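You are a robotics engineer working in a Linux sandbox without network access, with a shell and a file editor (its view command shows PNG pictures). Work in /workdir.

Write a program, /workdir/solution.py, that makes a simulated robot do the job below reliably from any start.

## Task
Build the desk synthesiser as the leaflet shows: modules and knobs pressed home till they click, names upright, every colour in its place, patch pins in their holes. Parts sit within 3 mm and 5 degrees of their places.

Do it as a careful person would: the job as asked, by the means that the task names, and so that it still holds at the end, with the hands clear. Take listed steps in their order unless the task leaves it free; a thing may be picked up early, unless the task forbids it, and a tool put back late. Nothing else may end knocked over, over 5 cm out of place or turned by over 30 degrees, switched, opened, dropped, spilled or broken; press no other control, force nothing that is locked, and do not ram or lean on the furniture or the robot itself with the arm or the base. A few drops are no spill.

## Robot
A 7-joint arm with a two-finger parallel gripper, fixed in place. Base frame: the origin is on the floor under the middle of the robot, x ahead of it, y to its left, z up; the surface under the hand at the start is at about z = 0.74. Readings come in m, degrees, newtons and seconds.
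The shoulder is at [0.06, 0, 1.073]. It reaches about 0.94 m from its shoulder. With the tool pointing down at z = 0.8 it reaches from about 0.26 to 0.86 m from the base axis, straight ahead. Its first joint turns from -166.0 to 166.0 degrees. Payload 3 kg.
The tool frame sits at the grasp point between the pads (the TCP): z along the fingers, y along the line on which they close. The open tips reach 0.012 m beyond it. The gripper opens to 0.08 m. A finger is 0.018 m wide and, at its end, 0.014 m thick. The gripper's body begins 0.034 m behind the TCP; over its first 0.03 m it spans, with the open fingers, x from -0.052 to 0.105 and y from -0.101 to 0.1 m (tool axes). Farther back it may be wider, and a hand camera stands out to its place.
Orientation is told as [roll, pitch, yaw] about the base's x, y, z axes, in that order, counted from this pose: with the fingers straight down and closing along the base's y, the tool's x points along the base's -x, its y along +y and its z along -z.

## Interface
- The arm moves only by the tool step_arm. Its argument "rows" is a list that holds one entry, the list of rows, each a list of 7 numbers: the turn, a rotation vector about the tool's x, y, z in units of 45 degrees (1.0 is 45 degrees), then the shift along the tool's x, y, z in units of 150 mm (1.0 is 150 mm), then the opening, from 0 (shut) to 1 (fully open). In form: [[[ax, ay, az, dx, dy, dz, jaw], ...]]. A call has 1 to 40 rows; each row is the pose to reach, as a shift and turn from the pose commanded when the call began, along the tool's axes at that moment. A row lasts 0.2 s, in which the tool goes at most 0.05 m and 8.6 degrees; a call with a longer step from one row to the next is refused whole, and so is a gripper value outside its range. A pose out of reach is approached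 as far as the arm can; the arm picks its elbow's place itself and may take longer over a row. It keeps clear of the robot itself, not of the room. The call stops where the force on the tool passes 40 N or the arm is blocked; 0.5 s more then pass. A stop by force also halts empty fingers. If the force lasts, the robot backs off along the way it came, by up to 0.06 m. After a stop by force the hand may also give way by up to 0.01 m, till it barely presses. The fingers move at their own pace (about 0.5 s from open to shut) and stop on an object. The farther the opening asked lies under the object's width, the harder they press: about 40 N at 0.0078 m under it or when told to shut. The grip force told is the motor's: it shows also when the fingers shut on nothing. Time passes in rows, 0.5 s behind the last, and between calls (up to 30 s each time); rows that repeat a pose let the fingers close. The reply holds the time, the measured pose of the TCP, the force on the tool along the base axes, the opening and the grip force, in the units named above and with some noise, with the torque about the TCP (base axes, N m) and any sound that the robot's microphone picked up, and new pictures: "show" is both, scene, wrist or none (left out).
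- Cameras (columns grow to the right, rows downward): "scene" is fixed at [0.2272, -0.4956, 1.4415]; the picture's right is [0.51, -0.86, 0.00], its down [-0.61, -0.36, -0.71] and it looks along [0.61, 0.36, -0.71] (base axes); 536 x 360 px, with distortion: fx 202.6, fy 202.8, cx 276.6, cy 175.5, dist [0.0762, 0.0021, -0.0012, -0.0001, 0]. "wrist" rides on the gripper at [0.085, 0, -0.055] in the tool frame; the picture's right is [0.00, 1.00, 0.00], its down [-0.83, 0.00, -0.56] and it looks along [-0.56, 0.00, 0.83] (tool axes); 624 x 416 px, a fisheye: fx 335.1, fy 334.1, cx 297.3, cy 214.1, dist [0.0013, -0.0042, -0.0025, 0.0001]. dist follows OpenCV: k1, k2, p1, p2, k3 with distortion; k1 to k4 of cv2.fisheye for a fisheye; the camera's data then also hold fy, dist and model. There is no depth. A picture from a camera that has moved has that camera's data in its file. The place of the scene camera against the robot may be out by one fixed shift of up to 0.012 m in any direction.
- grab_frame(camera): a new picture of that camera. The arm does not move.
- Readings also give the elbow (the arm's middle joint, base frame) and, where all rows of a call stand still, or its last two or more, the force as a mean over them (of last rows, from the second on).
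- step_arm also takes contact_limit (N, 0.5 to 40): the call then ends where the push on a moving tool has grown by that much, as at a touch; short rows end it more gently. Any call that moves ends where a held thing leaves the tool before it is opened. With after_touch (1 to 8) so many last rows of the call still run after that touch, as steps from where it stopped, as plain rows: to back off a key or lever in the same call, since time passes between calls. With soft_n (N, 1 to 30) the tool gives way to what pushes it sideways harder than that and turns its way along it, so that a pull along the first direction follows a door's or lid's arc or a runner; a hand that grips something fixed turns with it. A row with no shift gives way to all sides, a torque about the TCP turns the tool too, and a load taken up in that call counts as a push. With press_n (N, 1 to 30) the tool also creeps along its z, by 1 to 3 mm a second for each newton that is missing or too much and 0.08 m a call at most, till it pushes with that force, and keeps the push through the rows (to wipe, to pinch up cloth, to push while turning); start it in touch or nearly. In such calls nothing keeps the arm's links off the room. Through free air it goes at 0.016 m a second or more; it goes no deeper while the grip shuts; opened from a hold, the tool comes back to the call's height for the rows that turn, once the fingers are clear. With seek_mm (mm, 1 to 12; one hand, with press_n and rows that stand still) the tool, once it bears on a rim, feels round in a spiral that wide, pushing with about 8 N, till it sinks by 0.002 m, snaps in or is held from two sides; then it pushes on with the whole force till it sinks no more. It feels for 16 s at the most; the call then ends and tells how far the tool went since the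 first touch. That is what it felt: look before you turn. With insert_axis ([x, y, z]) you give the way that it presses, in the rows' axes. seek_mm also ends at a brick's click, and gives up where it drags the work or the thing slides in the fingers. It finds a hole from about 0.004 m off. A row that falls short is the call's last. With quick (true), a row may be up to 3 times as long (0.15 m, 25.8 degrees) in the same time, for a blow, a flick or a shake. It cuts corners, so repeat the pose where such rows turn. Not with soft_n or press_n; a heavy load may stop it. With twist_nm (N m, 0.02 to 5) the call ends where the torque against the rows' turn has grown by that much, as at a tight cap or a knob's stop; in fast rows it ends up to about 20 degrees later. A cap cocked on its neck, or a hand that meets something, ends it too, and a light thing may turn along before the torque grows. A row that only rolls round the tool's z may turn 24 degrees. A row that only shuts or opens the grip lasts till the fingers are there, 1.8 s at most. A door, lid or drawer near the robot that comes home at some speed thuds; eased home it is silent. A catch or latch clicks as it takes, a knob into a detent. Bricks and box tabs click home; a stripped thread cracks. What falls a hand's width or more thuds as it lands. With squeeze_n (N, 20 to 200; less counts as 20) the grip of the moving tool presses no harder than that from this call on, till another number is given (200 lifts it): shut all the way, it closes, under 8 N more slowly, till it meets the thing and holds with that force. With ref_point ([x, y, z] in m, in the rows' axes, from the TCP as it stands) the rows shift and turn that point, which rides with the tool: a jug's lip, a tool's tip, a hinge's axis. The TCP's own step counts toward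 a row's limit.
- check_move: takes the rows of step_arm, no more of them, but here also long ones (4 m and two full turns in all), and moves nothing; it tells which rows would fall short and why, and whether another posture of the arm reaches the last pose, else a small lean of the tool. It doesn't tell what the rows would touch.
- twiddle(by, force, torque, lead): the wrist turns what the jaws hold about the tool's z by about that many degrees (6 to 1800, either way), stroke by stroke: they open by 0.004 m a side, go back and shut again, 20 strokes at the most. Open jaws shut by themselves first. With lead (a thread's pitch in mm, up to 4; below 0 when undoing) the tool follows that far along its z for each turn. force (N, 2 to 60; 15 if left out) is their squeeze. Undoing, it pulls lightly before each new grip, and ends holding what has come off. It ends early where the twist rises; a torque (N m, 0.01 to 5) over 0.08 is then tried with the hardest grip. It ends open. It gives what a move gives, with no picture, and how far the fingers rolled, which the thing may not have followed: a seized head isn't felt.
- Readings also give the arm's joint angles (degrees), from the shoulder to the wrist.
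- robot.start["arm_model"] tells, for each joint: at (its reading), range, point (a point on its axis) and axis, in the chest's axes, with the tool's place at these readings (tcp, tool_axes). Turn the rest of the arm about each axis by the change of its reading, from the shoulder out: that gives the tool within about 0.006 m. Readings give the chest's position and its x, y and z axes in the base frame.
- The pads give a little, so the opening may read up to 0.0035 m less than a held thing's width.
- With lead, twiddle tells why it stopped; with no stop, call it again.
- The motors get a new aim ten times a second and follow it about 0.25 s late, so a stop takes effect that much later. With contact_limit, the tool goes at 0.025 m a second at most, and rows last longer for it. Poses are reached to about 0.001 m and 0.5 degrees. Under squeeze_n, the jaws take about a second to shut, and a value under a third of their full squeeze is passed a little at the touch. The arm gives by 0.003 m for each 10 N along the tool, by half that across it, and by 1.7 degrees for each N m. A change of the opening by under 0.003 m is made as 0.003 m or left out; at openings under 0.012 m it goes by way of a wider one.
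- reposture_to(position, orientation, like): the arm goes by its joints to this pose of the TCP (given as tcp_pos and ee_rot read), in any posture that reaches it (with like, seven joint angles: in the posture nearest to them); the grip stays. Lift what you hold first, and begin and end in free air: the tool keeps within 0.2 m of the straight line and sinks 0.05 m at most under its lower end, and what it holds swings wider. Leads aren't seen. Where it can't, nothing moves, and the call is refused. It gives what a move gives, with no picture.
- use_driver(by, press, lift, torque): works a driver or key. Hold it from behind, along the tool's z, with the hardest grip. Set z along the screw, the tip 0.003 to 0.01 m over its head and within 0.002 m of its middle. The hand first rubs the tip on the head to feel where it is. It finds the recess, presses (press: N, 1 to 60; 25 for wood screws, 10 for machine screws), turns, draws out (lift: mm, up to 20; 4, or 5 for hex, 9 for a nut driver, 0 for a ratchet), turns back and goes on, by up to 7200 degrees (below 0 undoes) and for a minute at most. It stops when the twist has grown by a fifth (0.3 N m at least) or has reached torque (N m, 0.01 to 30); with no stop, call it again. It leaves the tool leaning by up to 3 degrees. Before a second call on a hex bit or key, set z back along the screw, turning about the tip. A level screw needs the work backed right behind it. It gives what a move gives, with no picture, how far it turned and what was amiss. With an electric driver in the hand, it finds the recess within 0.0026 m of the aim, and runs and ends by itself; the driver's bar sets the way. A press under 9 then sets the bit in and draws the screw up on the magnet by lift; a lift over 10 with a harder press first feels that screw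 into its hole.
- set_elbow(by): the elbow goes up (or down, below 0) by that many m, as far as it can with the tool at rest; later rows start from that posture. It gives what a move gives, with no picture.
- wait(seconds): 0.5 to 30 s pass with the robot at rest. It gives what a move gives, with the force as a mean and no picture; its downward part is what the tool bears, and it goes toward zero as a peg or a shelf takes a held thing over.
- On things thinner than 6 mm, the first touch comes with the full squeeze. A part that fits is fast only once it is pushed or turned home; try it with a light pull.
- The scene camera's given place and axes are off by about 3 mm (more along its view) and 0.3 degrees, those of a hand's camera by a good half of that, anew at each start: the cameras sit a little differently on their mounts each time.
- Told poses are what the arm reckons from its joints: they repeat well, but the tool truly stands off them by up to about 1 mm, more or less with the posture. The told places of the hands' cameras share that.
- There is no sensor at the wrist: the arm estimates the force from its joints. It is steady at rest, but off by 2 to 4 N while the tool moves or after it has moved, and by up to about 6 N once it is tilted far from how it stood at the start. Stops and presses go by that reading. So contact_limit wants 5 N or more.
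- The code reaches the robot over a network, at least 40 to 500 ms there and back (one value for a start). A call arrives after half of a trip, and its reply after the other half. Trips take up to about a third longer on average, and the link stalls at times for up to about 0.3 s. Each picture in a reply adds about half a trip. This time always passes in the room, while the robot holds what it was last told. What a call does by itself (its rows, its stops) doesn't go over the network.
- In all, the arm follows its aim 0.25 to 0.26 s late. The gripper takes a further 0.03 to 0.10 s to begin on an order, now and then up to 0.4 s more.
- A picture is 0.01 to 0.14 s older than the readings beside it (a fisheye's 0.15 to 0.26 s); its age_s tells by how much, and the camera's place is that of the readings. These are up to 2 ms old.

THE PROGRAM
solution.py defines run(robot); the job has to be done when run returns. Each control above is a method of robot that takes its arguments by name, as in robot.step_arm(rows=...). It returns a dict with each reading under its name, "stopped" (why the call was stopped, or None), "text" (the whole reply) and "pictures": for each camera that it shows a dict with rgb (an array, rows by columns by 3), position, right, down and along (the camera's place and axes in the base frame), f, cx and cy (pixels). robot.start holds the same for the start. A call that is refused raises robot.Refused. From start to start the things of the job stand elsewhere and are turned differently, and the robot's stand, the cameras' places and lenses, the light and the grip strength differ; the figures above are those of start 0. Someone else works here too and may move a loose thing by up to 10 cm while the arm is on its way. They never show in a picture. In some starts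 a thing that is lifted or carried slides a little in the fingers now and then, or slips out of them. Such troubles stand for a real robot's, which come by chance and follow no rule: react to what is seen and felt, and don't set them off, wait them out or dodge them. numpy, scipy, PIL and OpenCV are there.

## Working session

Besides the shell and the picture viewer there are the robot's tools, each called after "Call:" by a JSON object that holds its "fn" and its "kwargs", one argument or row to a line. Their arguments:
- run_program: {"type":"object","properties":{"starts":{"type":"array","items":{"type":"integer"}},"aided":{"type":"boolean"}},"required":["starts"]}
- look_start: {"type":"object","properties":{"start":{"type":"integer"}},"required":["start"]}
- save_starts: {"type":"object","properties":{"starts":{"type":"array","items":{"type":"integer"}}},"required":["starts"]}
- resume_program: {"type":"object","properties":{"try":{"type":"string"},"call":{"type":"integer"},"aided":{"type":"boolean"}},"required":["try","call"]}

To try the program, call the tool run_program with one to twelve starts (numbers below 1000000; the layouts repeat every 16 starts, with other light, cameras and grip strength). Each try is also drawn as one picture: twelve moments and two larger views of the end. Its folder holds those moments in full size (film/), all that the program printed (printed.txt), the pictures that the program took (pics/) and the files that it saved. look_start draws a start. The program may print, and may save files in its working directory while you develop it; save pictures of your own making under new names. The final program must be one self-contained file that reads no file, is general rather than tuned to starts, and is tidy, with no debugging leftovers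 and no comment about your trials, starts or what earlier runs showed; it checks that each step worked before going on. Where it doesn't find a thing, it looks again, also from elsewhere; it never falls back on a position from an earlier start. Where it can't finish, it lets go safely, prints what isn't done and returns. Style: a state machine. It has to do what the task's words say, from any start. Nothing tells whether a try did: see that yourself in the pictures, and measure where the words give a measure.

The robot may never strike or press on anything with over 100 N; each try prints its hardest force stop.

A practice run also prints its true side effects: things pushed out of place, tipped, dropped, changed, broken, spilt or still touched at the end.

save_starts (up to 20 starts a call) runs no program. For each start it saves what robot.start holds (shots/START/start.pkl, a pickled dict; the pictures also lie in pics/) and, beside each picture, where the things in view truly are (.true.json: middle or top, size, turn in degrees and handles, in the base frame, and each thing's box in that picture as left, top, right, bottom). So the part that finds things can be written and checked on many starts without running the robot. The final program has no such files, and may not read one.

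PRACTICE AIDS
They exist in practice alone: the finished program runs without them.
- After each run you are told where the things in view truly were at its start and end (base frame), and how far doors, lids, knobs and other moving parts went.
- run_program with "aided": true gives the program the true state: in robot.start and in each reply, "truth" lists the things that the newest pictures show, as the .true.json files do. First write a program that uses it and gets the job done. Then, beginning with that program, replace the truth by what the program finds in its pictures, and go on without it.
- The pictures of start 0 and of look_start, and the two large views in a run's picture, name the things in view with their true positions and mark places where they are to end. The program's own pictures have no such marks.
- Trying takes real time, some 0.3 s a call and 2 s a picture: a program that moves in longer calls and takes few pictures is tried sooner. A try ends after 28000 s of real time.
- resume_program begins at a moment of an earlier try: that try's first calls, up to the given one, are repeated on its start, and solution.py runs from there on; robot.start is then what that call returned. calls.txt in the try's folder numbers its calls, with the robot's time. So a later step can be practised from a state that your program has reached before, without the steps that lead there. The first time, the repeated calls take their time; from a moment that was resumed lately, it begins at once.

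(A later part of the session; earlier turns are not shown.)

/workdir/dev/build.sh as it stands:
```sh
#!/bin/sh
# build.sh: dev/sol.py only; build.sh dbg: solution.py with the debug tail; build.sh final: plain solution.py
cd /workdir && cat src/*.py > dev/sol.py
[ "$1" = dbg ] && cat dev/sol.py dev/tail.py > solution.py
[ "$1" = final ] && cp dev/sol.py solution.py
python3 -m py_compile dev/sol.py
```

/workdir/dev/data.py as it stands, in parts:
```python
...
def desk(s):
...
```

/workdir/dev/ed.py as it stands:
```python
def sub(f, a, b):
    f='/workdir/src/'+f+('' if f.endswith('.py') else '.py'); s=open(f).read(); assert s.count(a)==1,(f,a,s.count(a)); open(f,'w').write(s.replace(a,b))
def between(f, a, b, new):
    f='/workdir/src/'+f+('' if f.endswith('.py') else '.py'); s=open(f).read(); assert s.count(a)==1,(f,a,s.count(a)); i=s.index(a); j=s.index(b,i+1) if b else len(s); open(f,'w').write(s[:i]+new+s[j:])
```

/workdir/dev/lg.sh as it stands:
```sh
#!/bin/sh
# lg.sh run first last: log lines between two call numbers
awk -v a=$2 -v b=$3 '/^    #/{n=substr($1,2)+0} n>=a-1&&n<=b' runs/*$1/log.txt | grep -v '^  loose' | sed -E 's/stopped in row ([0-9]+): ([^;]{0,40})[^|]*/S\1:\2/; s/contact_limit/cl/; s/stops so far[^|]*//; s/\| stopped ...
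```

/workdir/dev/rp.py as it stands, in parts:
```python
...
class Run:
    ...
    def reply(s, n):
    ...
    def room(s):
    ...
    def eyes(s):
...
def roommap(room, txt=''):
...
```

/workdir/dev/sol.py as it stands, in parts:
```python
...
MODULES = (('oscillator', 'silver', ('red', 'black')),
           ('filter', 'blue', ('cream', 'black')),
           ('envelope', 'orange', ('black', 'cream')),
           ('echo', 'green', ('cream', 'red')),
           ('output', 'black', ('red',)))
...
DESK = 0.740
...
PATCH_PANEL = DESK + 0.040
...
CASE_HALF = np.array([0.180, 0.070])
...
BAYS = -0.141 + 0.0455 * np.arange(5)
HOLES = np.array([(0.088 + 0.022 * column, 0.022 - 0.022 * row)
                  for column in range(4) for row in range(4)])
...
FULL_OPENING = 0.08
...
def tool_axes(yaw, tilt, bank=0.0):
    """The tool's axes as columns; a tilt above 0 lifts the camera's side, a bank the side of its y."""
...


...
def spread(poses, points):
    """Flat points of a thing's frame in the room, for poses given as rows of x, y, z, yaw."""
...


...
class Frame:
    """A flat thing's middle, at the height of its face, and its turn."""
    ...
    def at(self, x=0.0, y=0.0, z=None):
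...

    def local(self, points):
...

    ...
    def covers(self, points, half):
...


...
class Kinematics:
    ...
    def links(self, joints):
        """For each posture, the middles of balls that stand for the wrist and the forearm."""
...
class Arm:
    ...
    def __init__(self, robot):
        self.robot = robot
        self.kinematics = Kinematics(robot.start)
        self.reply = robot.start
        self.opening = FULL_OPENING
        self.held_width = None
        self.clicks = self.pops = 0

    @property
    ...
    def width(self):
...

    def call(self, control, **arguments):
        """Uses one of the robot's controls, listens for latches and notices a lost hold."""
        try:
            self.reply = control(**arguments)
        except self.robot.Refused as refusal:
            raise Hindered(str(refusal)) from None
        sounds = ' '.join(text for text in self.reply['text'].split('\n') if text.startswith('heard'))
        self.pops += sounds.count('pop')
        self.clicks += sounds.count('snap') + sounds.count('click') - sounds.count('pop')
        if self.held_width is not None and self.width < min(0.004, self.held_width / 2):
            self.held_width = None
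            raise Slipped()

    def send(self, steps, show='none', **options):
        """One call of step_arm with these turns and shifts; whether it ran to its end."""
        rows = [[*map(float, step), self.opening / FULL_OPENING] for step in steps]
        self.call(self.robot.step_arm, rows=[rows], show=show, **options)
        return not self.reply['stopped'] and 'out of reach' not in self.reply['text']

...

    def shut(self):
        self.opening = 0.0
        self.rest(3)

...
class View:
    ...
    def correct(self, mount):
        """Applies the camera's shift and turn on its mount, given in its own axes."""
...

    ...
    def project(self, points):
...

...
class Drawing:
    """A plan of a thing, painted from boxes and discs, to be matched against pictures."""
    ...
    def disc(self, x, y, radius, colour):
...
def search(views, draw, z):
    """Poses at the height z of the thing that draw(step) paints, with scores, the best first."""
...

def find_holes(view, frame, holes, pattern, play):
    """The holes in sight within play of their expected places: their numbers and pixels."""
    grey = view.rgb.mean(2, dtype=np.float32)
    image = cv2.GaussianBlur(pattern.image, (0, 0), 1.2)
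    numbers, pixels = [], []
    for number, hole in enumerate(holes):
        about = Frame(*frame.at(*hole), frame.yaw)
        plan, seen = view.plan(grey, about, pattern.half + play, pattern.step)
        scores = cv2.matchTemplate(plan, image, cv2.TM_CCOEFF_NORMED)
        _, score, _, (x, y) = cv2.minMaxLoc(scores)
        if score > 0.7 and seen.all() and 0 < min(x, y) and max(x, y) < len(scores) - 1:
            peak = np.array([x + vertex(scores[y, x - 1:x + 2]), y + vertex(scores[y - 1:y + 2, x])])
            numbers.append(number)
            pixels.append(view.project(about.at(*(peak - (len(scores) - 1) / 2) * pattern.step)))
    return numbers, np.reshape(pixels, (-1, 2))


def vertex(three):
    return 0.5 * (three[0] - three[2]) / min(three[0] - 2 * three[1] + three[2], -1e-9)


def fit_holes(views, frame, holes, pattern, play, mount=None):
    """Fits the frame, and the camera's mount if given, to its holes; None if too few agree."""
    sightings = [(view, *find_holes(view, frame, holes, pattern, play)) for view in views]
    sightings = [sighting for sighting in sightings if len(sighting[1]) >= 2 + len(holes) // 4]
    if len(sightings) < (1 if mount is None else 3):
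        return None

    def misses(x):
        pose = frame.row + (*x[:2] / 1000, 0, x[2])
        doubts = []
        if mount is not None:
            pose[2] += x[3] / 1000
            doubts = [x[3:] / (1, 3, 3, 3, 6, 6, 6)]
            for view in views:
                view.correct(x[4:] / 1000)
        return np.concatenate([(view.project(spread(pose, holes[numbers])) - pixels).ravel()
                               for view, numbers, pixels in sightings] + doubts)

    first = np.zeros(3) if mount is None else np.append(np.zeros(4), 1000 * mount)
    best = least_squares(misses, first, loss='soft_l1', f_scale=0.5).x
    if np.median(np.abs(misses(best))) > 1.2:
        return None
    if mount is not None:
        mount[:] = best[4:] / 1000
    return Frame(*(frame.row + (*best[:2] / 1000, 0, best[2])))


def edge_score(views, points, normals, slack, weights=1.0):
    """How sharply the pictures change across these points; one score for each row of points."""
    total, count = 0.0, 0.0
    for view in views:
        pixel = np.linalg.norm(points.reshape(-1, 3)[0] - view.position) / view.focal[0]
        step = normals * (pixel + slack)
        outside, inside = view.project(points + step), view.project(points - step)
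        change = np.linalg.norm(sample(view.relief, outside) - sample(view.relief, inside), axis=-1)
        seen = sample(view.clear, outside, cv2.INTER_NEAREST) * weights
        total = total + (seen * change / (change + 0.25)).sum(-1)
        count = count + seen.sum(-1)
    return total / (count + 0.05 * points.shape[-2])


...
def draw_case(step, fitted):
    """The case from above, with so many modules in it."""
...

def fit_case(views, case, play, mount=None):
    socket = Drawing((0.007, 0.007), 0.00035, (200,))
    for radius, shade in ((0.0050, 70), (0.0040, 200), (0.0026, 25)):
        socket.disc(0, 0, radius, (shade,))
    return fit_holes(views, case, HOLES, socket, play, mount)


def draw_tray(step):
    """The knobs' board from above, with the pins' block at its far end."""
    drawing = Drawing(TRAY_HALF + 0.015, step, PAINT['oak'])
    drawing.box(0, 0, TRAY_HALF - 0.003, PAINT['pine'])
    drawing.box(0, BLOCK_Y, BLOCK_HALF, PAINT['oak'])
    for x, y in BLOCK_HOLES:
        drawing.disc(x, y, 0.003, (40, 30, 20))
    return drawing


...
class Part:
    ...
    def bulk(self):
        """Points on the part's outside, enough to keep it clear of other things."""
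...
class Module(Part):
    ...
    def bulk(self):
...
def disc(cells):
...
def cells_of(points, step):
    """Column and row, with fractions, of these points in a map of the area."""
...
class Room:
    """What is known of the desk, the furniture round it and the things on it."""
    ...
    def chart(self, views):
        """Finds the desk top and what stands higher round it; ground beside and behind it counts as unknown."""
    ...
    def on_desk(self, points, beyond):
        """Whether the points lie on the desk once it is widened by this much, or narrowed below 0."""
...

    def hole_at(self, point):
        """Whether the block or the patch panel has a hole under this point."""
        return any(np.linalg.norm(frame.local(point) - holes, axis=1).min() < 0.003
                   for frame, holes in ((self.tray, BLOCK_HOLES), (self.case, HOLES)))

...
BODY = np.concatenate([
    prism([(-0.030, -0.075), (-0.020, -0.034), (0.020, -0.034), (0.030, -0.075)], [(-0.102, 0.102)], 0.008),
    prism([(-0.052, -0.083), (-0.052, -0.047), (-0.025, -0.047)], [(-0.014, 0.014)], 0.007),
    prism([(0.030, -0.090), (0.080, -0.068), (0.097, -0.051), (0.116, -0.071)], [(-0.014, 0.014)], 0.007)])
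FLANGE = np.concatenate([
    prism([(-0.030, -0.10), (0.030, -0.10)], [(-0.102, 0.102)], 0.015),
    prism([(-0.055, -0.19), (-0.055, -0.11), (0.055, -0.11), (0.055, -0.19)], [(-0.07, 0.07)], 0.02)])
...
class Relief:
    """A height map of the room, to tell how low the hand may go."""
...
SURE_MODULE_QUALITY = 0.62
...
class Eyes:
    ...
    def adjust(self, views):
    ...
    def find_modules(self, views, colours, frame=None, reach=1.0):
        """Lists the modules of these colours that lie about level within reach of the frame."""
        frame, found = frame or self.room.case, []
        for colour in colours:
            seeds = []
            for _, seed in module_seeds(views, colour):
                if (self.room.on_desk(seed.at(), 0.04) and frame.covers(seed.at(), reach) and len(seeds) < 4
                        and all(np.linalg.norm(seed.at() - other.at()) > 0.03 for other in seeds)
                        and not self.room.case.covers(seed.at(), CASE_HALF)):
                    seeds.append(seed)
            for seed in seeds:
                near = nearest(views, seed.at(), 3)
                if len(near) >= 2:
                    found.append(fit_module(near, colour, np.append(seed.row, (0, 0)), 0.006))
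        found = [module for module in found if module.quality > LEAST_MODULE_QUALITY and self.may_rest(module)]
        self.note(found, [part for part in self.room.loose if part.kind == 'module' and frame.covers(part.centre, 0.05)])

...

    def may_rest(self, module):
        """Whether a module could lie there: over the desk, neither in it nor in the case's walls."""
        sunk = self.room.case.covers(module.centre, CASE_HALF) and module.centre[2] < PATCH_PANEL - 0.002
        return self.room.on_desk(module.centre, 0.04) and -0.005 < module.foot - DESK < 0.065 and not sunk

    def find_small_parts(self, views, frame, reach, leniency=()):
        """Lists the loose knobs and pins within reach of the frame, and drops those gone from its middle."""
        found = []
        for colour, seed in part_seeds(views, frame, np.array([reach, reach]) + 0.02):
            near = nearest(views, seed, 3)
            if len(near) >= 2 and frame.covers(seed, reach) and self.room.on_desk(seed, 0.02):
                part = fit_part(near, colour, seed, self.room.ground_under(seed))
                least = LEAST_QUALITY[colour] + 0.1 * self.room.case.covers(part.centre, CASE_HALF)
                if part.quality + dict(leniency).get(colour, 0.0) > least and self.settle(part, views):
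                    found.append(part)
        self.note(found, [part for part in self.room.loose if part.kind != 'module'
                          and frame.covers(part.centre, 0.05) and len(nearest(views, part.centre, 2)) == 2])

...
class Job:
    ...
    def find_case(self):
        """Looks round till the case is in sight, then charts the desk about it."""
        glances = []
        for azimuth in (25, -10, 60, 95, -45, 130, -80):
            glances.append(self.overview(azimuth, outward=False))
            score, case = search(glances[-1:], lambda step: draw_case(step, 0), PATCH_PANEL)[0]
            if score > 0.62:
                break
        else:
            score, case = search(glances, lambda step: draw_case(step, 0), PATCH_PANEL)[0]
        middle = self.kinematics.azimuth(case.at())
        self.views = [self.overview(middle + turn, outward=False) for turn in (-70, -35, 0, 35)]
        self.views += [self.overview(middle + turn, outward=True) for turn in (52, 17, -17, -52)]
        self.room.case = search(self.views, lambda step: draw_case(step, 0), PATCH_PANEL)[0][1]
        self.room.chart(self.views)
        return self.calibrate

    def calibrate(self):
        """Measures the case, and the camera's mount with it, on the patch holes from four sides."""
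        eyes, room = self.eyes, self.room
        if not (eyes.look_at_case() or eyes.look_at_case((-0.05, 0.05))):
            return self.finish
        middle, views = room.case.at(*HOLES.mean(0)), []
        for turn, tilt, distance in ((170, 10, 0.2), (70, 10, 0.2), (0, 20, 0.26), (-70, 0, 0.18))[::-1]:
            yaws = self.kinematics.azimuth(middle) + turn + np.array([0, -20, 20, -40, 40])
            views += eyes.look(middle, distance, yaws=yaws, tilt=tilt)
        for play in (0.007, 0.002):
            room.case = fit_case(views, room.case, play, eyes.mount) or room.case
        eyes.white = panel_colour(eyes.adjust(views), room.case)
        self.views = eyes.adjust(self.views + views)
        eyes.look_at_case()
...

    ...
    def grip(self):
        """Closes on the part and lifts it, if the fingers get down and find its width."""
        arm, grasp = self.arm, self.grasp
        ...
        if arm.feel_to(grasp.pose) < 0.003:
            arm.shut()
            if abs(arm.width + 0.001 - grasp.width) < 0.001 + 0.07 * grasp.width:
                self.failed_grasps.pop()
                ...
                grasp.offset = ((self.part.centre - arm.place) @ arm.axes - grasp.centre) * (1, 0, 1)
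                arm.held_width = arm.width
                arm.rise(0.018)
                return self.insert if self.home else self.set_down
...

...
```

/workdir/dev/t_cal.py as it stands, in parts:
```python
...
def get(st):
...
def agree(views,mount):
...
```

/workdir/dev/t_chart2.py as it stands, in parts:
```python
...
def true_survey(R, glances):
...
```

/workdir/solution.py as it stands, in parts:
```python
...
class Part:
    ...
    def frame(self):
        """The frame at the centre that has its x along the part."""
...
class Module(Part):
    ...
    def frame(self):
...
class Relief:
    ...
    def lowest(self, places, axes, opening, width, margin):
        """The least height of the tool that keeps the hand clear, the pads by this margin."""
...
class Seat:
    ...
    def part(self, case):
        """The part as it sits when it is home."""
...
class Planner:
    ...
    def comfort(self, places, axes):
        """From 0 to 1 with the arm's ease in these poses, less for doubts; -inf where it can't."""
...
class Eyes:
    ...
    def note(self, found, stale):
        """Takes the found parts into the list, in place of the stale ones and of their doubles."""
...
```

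```bash
cd /workdir; grep -h "held thing left" runs/0[12]*/log.txt | grep -o " w0[.0-9]*" | sort | uniq -c | tr '\n' ' '; sh dev/lg.sh 025_start101 272 277 150; cd dev; cat > e4.py <<'EOF'
from ed import *
between('30_view', "def find_holes(", "def edge_score(", '')
between('30_view', "def fit_case(", "def draw_tray(", '''def vertex(three):
    return 0.5 * (three[0] - three[2]) / min(three[0] - 2 * three[1] + three[2], -1e-9)


def find_holes(views, case, play):
    """The views that show patch holes within play of their expected places, with those holes and their pixels."""
    socket = Drawing((0.007, 0.007), 0.00035, (200,))
    for radius, shade in ((0.0050, 70), (0.0040, 200), (0.0026, 25)):
        socket.disc(0, 0, radius, (shade,))
    pattern, sightings = cv2.GaussianBlur(socket.image, (0, 0), 1.2), []
    for view in views:
        grey, found = view.rgb.mean(2, dtype=np.float32), []
        for hole in HOLES:
            about = Frame(*case.at(*hole), case.yaw)
            plan, seen = view.plan(grey, about, socket.half + play, socket.step)
            scores = cv2.matchTemplate(plan, pattern, cv2.TM_CCOEFF_NORMED)
            _, score, _, (x, y) = cv2.minMaxLoc(scores)
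            if score > 0.7 and seen.all() and 0 < min(x, y) and max(x, y) < len(scores) - 1:
                peak = np.array([x + vertex(scores[y, x - 1:x + 2]), y + vertex(scores[y - 1:y + 2, x])])
                found.append((hole, view.project(about.at(*(peak - (len(scores) - 1) / 2) * socket.step))))
        if len(found) >= 6:
            sightings.append((view, *map(np.array, zip(*found))))
    return sightings


def fit_case(views, case, play):
    """The case's pose that suits its holes in these views; None if too few agree."""
    def misses(x):
        pose = case.row + (*x[:2] / 1000, 0, x[2])
        return np.concatenate([(view.project(spread(pose, holes)) - pixels).ravel() for view, holes, pixels in sightings])

    sightings = find_holes(views, case, play)
    if not sightings:
        return None
    best = least_squares(misses, np.zeros(3), loss='soft_l1', f_scale=0.5).x
    return Frame(*(case.row + (*best[:2] / 1000, 0, best[2]))) if np.median(np.abs(misses(best))) < 1.2 else None


def fit_mount(views, case):
    """The camera's likeliest shift and turn on its mount, the arm standing a little off in each view."""
    def misses(x):
        mount, shift, offsets = x[:6], x[6:10], x[10:].reshape(-1, 3)
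        pose, terms = case.row + shift / (1000, 1000, 1000, 1), [mount / (2, 2, 3, 4, 4, 4), shift / (20, 20, 1, 20)]
        for (view, holes, pixels), offset in zip(sightings, offsets):
            view.correct(mount / 1000)
            terms += [(view.project(spread(pose, holes) + offset / 1000) - pixels).ravel() / 0.3, offset / 0.5]
        return np.concatenate(terms)

    sightings = find_holes(views, case, 0.009)
    return least_squares(misses, np.zeros(10 + 3 * len(sightings)), loss='soft_l1', f_scale=2.0).x[:6] / 1000


''')
sub('50_job', """        self.room.chart(self.views)
        return self.calibrate
""", """        self.eyes.mount = fit_mount(self.views, self.room.case)
        self.room.chart(self.eyes.adjust(self.views))
        return self.calibrate
""")
sub('50_job', """        for play in (0.007, 0.002):
            room.case = fit_case(views, room.case, play, eyes.mount) or room.case
        eyes.white""", """        eyes.mount = fit_mount(self.views + views, room.case)
        eyes.white""")
sub('50_job', '''"""Measures the case, and the camera's mount with it, on the patch holes from four sides."""''',
 '''"""Measures the camera's mount and colour cast on the patch panel, from four sides."""''')
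sub('50_job', "((170, 10, 0.2), (70, 10, 0.2), (0, 20, 0.26), (-70, 0, 0.18))[::-1]", "((-70, 0, 0.18), (0, 20, 0.26), (70, 10, 0.2), (170, 10, 0.2))")
sub('48_hand', "if (self.room.on_desk(seed.at(), 0.04) and frame", "if (self.room.on_desk(seed.at(), 0.12) and frame")
between('48_hand', "    def may_rest(self, module):", "    def find_small_parts", '''    def may_rest(self, module):
        """Whether a module could lie there: over the desk, neither in it nor in the case's walls."""
        near = self.room.on_desk(module.centre, 0.12 if module.quality > SURE_MODULE_QUALITY else 0.04)
        return near and -0.005 < module.foot - DESK < 0.065 and not self.room.inside_case(module.bulk()).any()

''')
sub('40_room', '''    def hole_at(self, point):''', '''    def inside_case(self, points):
        """Whether the points lie well inside the case, other than in its open bays."""
        x, y = self.case.local(points).T
        filled = [seat.x for seat in self.fitted]
        hollow = np.any([(np.abs(x - bay) < 0.028) & (np.abs(y) < 0.068) for bay in BAYS if bay not in filled], 0)
        return self.case.covers(points, CASE_HALF - 0.006) & (points[:, 2] < PATCH_PANEL - 0.007) & ~hollow

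    def hole_at(self, point):''')
sub('20_arm', """        self.opening = FULL_OPENING
        self.held_width = None
        self.clicks""", """        self.opening = FULL_OPENING
        self.gentle = False
        self.held_width = None
        self.clicks""")
sub('20_arm', """        self.call(self.robot.step_arm, rows=[rows], show=show, **options)
""", """        squeeze = 20 if self.gentle and not self.opening else 200
        self.call(self.robot.step_arm, rows=[rows], show=show, squeeze_n=squeeze, **options)
""")
sub('20_arm', """    def shut(self):
        self.opening = 0.0
""", """    def shut(self, gentle=False):
        self.opening, self.gentle = 0.0, gentle
""")
sub('20_arm', """        if self.held_width is not None and self.width < min(0.004, self.held_width / 2):
""", """        if self.held_width and (self.width < 0.004 or 'left the tool' in (self.reply['stopped'] or '')):
""")
sub('50_job', """            arm.shut()
            if abs(""", """            arm.shut(gentle=True)
            if abs(""")
sub('50_job', """                arm.held_width = arm.width
                arm.rise""", """                arm.held_width, arm.gentle = arm.width, self.home is None
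                arm.rise""")
sub('50_job', '''"""Closes on the part and lifts it, if the fingers get down and find its width."""''',
  '''"""Closes on the part, gently lest it shoots off, and lifts it if the fingers find its width."""''')
EOF
PYTHONPATH=. python e4.py; cd ..; sh dev/build.sh; grep -n "may_rest" src/*.py
```

```text
     29  w0.0     #271 set_ n0  t686 [0.6314, -0.0565, 0.8313] F[-0.8, 3.2, 0.7] w0.08  out of reach, approached as far as the arm can: row 1
    #272 step n1  PIC t687 [0.6314, -0.0566, 0.8313] F[-0.6, 3.3, 0.6] w0.08  
  part red knob [ 0.6091 -0.0591  0.748 ] ax[0.88 0.47 0.  ] q0.77 f0
plan [upper knob of the output module try 1]
  grasp [ 0.6049 -0.0614  0.7556] yaw 28 tilt -32 bank 0 open 0.026 c[-0.     0.     0.009] lean 58 v1.78 -> [0.4663 0.3963 0.7929]
grip [upper knob of the output module try 1]
    #273 step n31 cl=12.0 t699 [0.6045, -0.061, 0.7755] F[-1.1, 4.0, 1.2] w0.026  
    #274 step n4 cl=8.0 t700 [0.6055, -0.0616, 0.7558] F[-0.4, 4.6, 2.2] w0.026 S4:the force on the tool passed its limit a
    #275 step n3  t702 [0.6055, -0.0616, 0.7558] F[0.1, 4.4, 1.3] w0.0148  
    #276 step n2  t703 [0.6054, -0.0618, 0.7733] F[0.0, 5.8, 0.0] w0.0148  
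insert [upper knob of the output module try 1]
    #277 step n7 cl=12.0 t710 [0.5894, -0.0124, 0.8797] F[0.4, 2.7, 0.8] w0.0148  
src/48_hand.py:197:        found = [module for module in found if module.quality > LEAST_MODULE_QUALITY and self.may_rest(module)]
src/48_hand.py:208:        best = max(found, key=lambda module: module.quality - (not self.may_rest(module)))
src/48_hand.py:210:        if best.quality > LEAST_FALLEN_QUALITY and self.may_rest(best):
src/48_hand.py:213:    def may_rest(self, module):
```

```bash
cd /workdir/dev; cat > a.py <<'EOF'
from t_chart2 import *
R=Run('025_start101'); print(R.calls[274][2]['stopped']); 
room=R.room(); rel=Relief(room); im=roommap(room); H,W=room.desk.shape; i=274
P=np.array(R.calls[i][2]['tcp_pos']); A=Rotation.from_euler('xyz',R.calls[i][2]['ee_rot'],degrees=True).as_matrix()@tool_axes(0.,0.)
pts=P+np.vstack([BODY,FLANGE])@A.T; L=R.K.links(np.radians([R.calls[i][2]['joint angles']]))[0]; print(L.round(3), R.calls[i][2]['joint angles'])
for p in np.vstack([pts,L]):
    c,r=cells_of(p,.004); im[int(W-1-c-20),int(H-1-r-40)]=(255,0,255)
ns=[n for n in R.pics if n<275][-4:]; ims=[]
for n in (ns[0],ns[-1]):
    v=R.view(n); g=v.rgb.copy()
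    for p,q in zip(v.project(pts*(1,1,0)+(0,0,.74)),pts):
        if q[2]<.80: cv2.circle(g,tuple(np.int32(p)),1,(255,0,255) if q[2]>.765 else (0,255,0),-1)
    ims.append(cv2.resize(g,(420,280)))
cv2.imwrite('/workdir/v/a.png',np.hstack([im]+ims)[...,::-1])
EOF
python a.py
```

```text
stopped in row 4: the force on the tool passed its limit at 40 N (the readings are from after the stop); the commanded pose is now the measured one
[[ 0.535 -0.1    0.882]
 [ 0.506 -0.115  0.933]
 [ 0.478 -0.13   0.984]
 [ 0.529 -0.035  0.965]
 [ 0.569 -0.059  0.981]
 [ 0.606 -0.081  0.995]
 [ 0.548 -0.077  1.045]
 [ 0.498 -0.079  1.097]
 [ 0.427 -0.068  1.142]
 [ 0.356 -0.066  1.207]] [-23.5, 36.5, 19.8, 121.5, 107.6, 8.0, -144.3]
```

View /workdir/v/a.png

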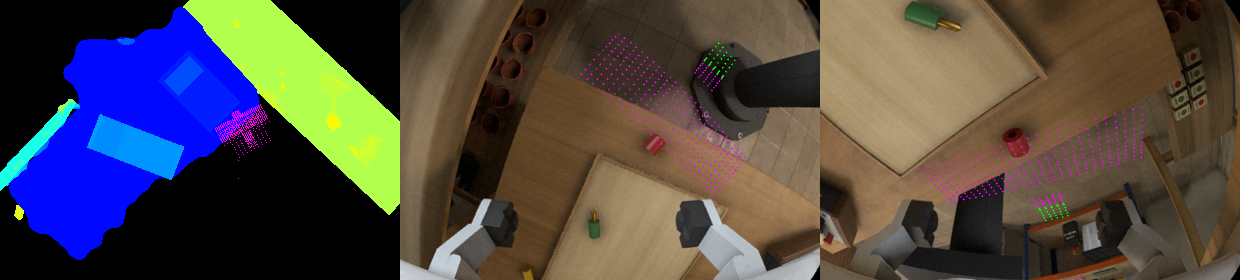

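```bash
cd /workdir/dev; cat > t_cal2.py <<'EOF'
from t_cal import *
import time
def one(st):
    R,over,cal,case=get(st); _,C=true_survey(R,False); room=Room(); e=R.eyes(); e.room=room; e.white=R.st['white']
    for v in over+cal: v.correct(np.zeros(6))
    t=time.time(); room.case=search(over,lambda step: draw_case(step,0),PATCH_PANEL)[0][1]
    e.mount=m1=fit_mount(over,room.case); room.chart(e.adjust(over)); first=roommap(room,st[-3:])
    room.case=fit_case(e.adjust(cal[:1]),room.case,.005) or fit_case(cal[:1],room.case,.009); e.adjust(cal)
    e.mount=fit_mount(over+cal[1:-1],room.case); V=e.adjust(over+cal[1:-1]); e.adjust(C)
    e.find_modules(V,[m[1] for m in MODULES]); room.tray=Frame(*R.st['tray']); room.chart(V+C)
    print(st,(1000*m1).round(1),(1000*e.mount).round(1),' '.join(f'{p.colour[:3]}{p.quality:.2f}' for p in room.loose),flush=True)
    return cv2.resize(np.hstack([first,roommap(room)]),(426,149),interpolation=cv2.INTER_AREA)
if __name__=='__main__':
    ims=Pool(2).map(one,sys.argv[1:],1)
    while len(ims)%3: ims.append(0*ims[0])
    cv2.imwrite('/workdir/v/a.png',np.vstack([np.hstack(ims[i:i+3]) for i in range(0,len(ims),3)])[...,::-1])
EOF
time OMP_NUM_THREADS=1 python t_cal2.py 025_start97 025_start100 025_start106 025_start98 024_start91 024_start93 023_start83 022_start51 023_start82 024_start90 024_start95 023_start81
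```

```text
025_start100 [ 0.7  1.1  2.1  1.8  1.8 -0.9] [ 0.7 -0.   2.  -0.4  1.6 -1.1] gre0.74 sil0.74 blu0.74 ora0.70 bla0.70
025_start97 [ 1.1 -0.6  1.6  1.4 -0.4  1.5] [ 0.5 -0.2  1.8  2.2  0.5  1.9] blu0.72 gre0.71 sil0.70 ora0.68 bla0.64
025_start106 [ 1.7 -0.8 -0.6  1.9 -1.9 -1.8] [ 1.1 -1.6 -1.5 -0.  -0.8 -1.4] sil0.73 blu0.73 gre0.72 ora0.71 bla0.68
025_start98 [ 0.3  0.1  1.1  0.3 -0.1 -0.6] [ 1.6 -1.9  0.5 -2.4  0.2  0.9] blu0.73 gre0.72 ora0.71 sil0.70 bla0.68
024_start93 [ 0.5  3.4 -1.9  0.  -2.4 -2.5] [-0.4  2.9 -2.  -0.7 -1.2 -2.5] blu0.70 sil0.70 gre0.70 ora0.68 bla0.61
024_start91 [ 1.6  0.5 -1.5 -4.3  0.3 -5. ] [ 2.   0.5 -2.9 -4.5 -1.6 -3.2] gre0.70 blu0.69 sil0.64 bla0.62 ora0.59
023_start83 [-0.  -1.4 -2.9  0.1  0.1 -2.7] [-0.5 -1.5 -3.1 -0.2  0.7 -2.3] blu0.71 sil0.70 ora0.70 gre0.69 bla0.58
022_start51 [ 1.1  1.6 -2.   0.3  2.6  1.7] [ 0.3  1.2 -1.4 -0.3  3.9  2. ] blu0.73 gre0.72 ora0.71 sil0.70
024_start90 [ 0.9  1.1  0.2 -2.7  1.5 -2.4] [ 0.8  0.8 -0.6 -3.9  1.9 -2.1] blu0.75 sil0.72 ora0.70 gre0.69 bla0.66
023_start82 [ 0.3  0.6 -1.1 -1.1  0.5 -0.6] [-0.5 -0.6 -1.9 -3.4  1.3 -0.9] blu0.74 sil0.73 gre0.72 ora0.70 bla0.67
023_start81 [ 1.5  2.1  3.3 -4.3 -0.5 -1.3] [ 1.8  1.7  1.8 -5.4 -0.9 -1. ] blu0.75 gre0.74 sil0.71 ora0.68 bla0.62
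024_start95 [ 2.6 -1.   2.9 -0.1 -3.4 -3.1] [ 2.4 -1.1  2.4 -0.6 -3.1 -2.5] blu0.76 gre0.74 sil0.73 bla0.70 ora0.68
real	2m44.404s
user	5m22.045s
sys	0m1.775s
```

View /workdir/v/a.png

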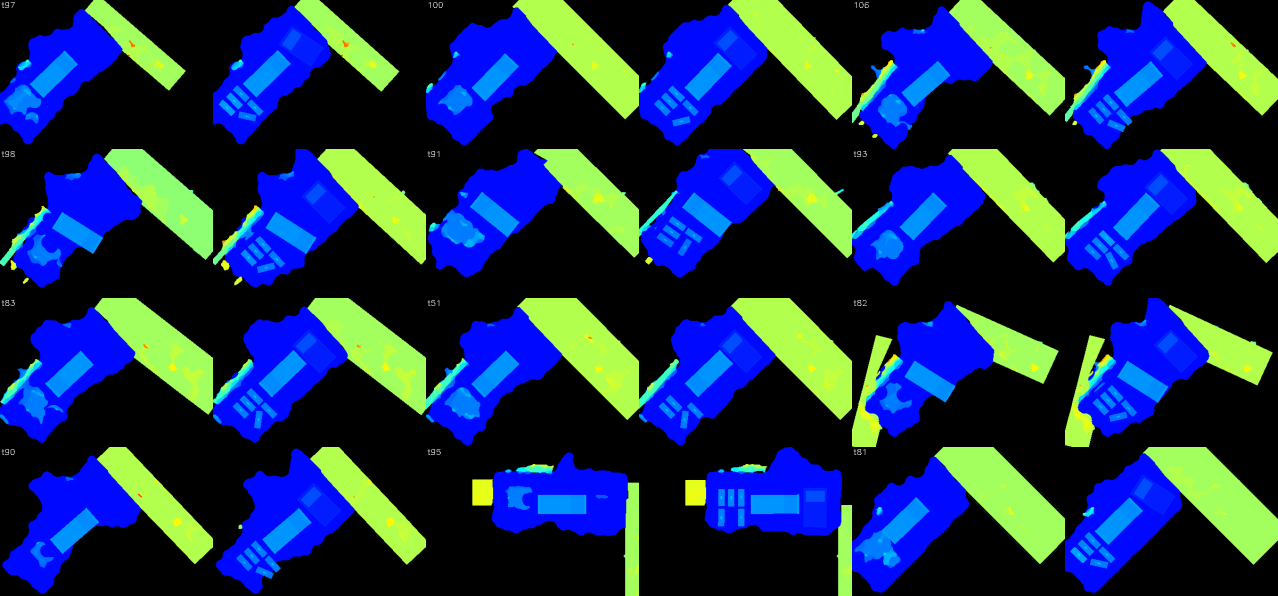

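```bash
cd /workdir; awk 'length>120{print FILENAME":"FNR": "$0}' src/*.py; python - <<'EOF'
import ast,re,collections
s=open('/workdir/dev/sol.py').read(); t=ast.parse(s)
words=collections.Counter(re.findall(r'[A-Za-z_]\w*',s))
for n in ast.walk(t):
    if isinstance(n,(ast.FunctionDef,ast.ClassDef)) and words[n.name]<2: print('unused',n.name)
for n in t.body:
    if isinstance(n,ast.Assign):
        for x in n.targets:
            if isinstance(x,ast.Name) and words[x.id]<2: print('unused',x.id)
for f in ast.walk(t):
    if isinstance(f,ast.FunctionDef):
        st={n.id for n in ast.walk(f) if isinstance(n,ast.Name) and isinstance(n.ctx,ast.Store)}|{a.arg for a in f.args.args}
        ld={n.id for n in ast.walk(f) if isinstance(n,ast.Name) and isinstance(n.ctx,ast.Load)}
        if st-ld-{'_','self'}: print(f.name,st-ld-{'_','self'})
at=collections.Counter(n.attr for n in ast.walk(t) if isinstance(n,ast.Attribute) and isinstance(n.ctx,ast.Load))
print({n.attr for n in ast.walk(t) if isinstance(n,ast.Attribute) and isinstance(n.ctx,ast.Store) and not at[n.attr]})
EOF
```

```text
src/30_view.py:268:         return np.concatenate([(view.project(spread(pose, holes)) - pixels).ravel() for view, holes, pixels in sightings])
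src/45_plan.py:118:             squared = replace(part, axis=Rotation.from_euler('z', 0 if endwise else skew, degrees=True).apply(part.axis))
src/45_plan.py:248:             worth += np.maximum(self.comfort(next_places, next_axes), -3) - 100 * np.maximum(blocked - next_places[:, 2], 0)
src/48_hand.py:140:             rise = np.maximum(0, planner.relief.lowest(places, axes, FULL_OPENING, FULL_OPENING, 0.02) + 0.03 - places[:, 2])
src/48_hand.py:198:         self.note(found, [part for part in self.room.loose if part.kind == 'module' and frame.covers(part.centre, 0.05)])
set()
```

```bash
cd /workdir/dev; cat > e4.py <<'EOF'
from ed import *
sub('30_view', """        return np.concatenate([(view.project(spread(pose, holes)) - pixels).ravel() for view, holes, pixels in sightings])
""", """        return np.vstack([view.project(spread(pose, holes)) - pixels for view, holes, pixels in sightings]).ravel()
""")
sub('45_plan', """            squared = replace(part, axis=Rotation.from_euler('z', 0 if endwise else skew, degrees=True).apply(part.axis))
""", """            squaring = Rotation.from_euler('z', 0.0 if endwise else skew, degrees=True)
            squared = replace(part, axis=squaring.apply(part.axis))
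""")
sub('45_plan', """            worth += np.maximum(self.comfort(next_places, next_axes), -3) - 100 * np.maximum(blocked - next_places[:, 2], 0)
""", """            worth += np.maximum(self.comfort(next_places, next_axes), -3)
            worth -= 100 * np.maximum(blocked - next_places[:, 2], 0)
""")
sub('48_hand', """            rise = np.maximum(0, planner.relief.lowest(places, axes, FULL_OPENING, FULL_OPENING, 0.02) + 0.03 - places[:, 2])
""", """            lowest = planner.relief.lowest(places, axes, FULL_OPENING, FULL_OPENING, 0.02)
            rise = np.maximum(0, lowest + 0.03 - places[:, 2])
""")
sub('48_hand', """        self.note(found, [part for part in self.room.loose if part.kind == 'module' and frame.covers(part.centre, 0.05)])
""", """        stale = [part for part in self.room.loose if part.kind == 'module' and frame.covers(part.centre, 0.05)]
        self.note(found, stale)
""")
EOF
PYTHONPATH=. python e4.py; cd ..; sh dev/build.sh dbg; python -c "import ast;ast.parse(open('solution.py').read())"; cp -r src src_026
```

```text
(no output)
```

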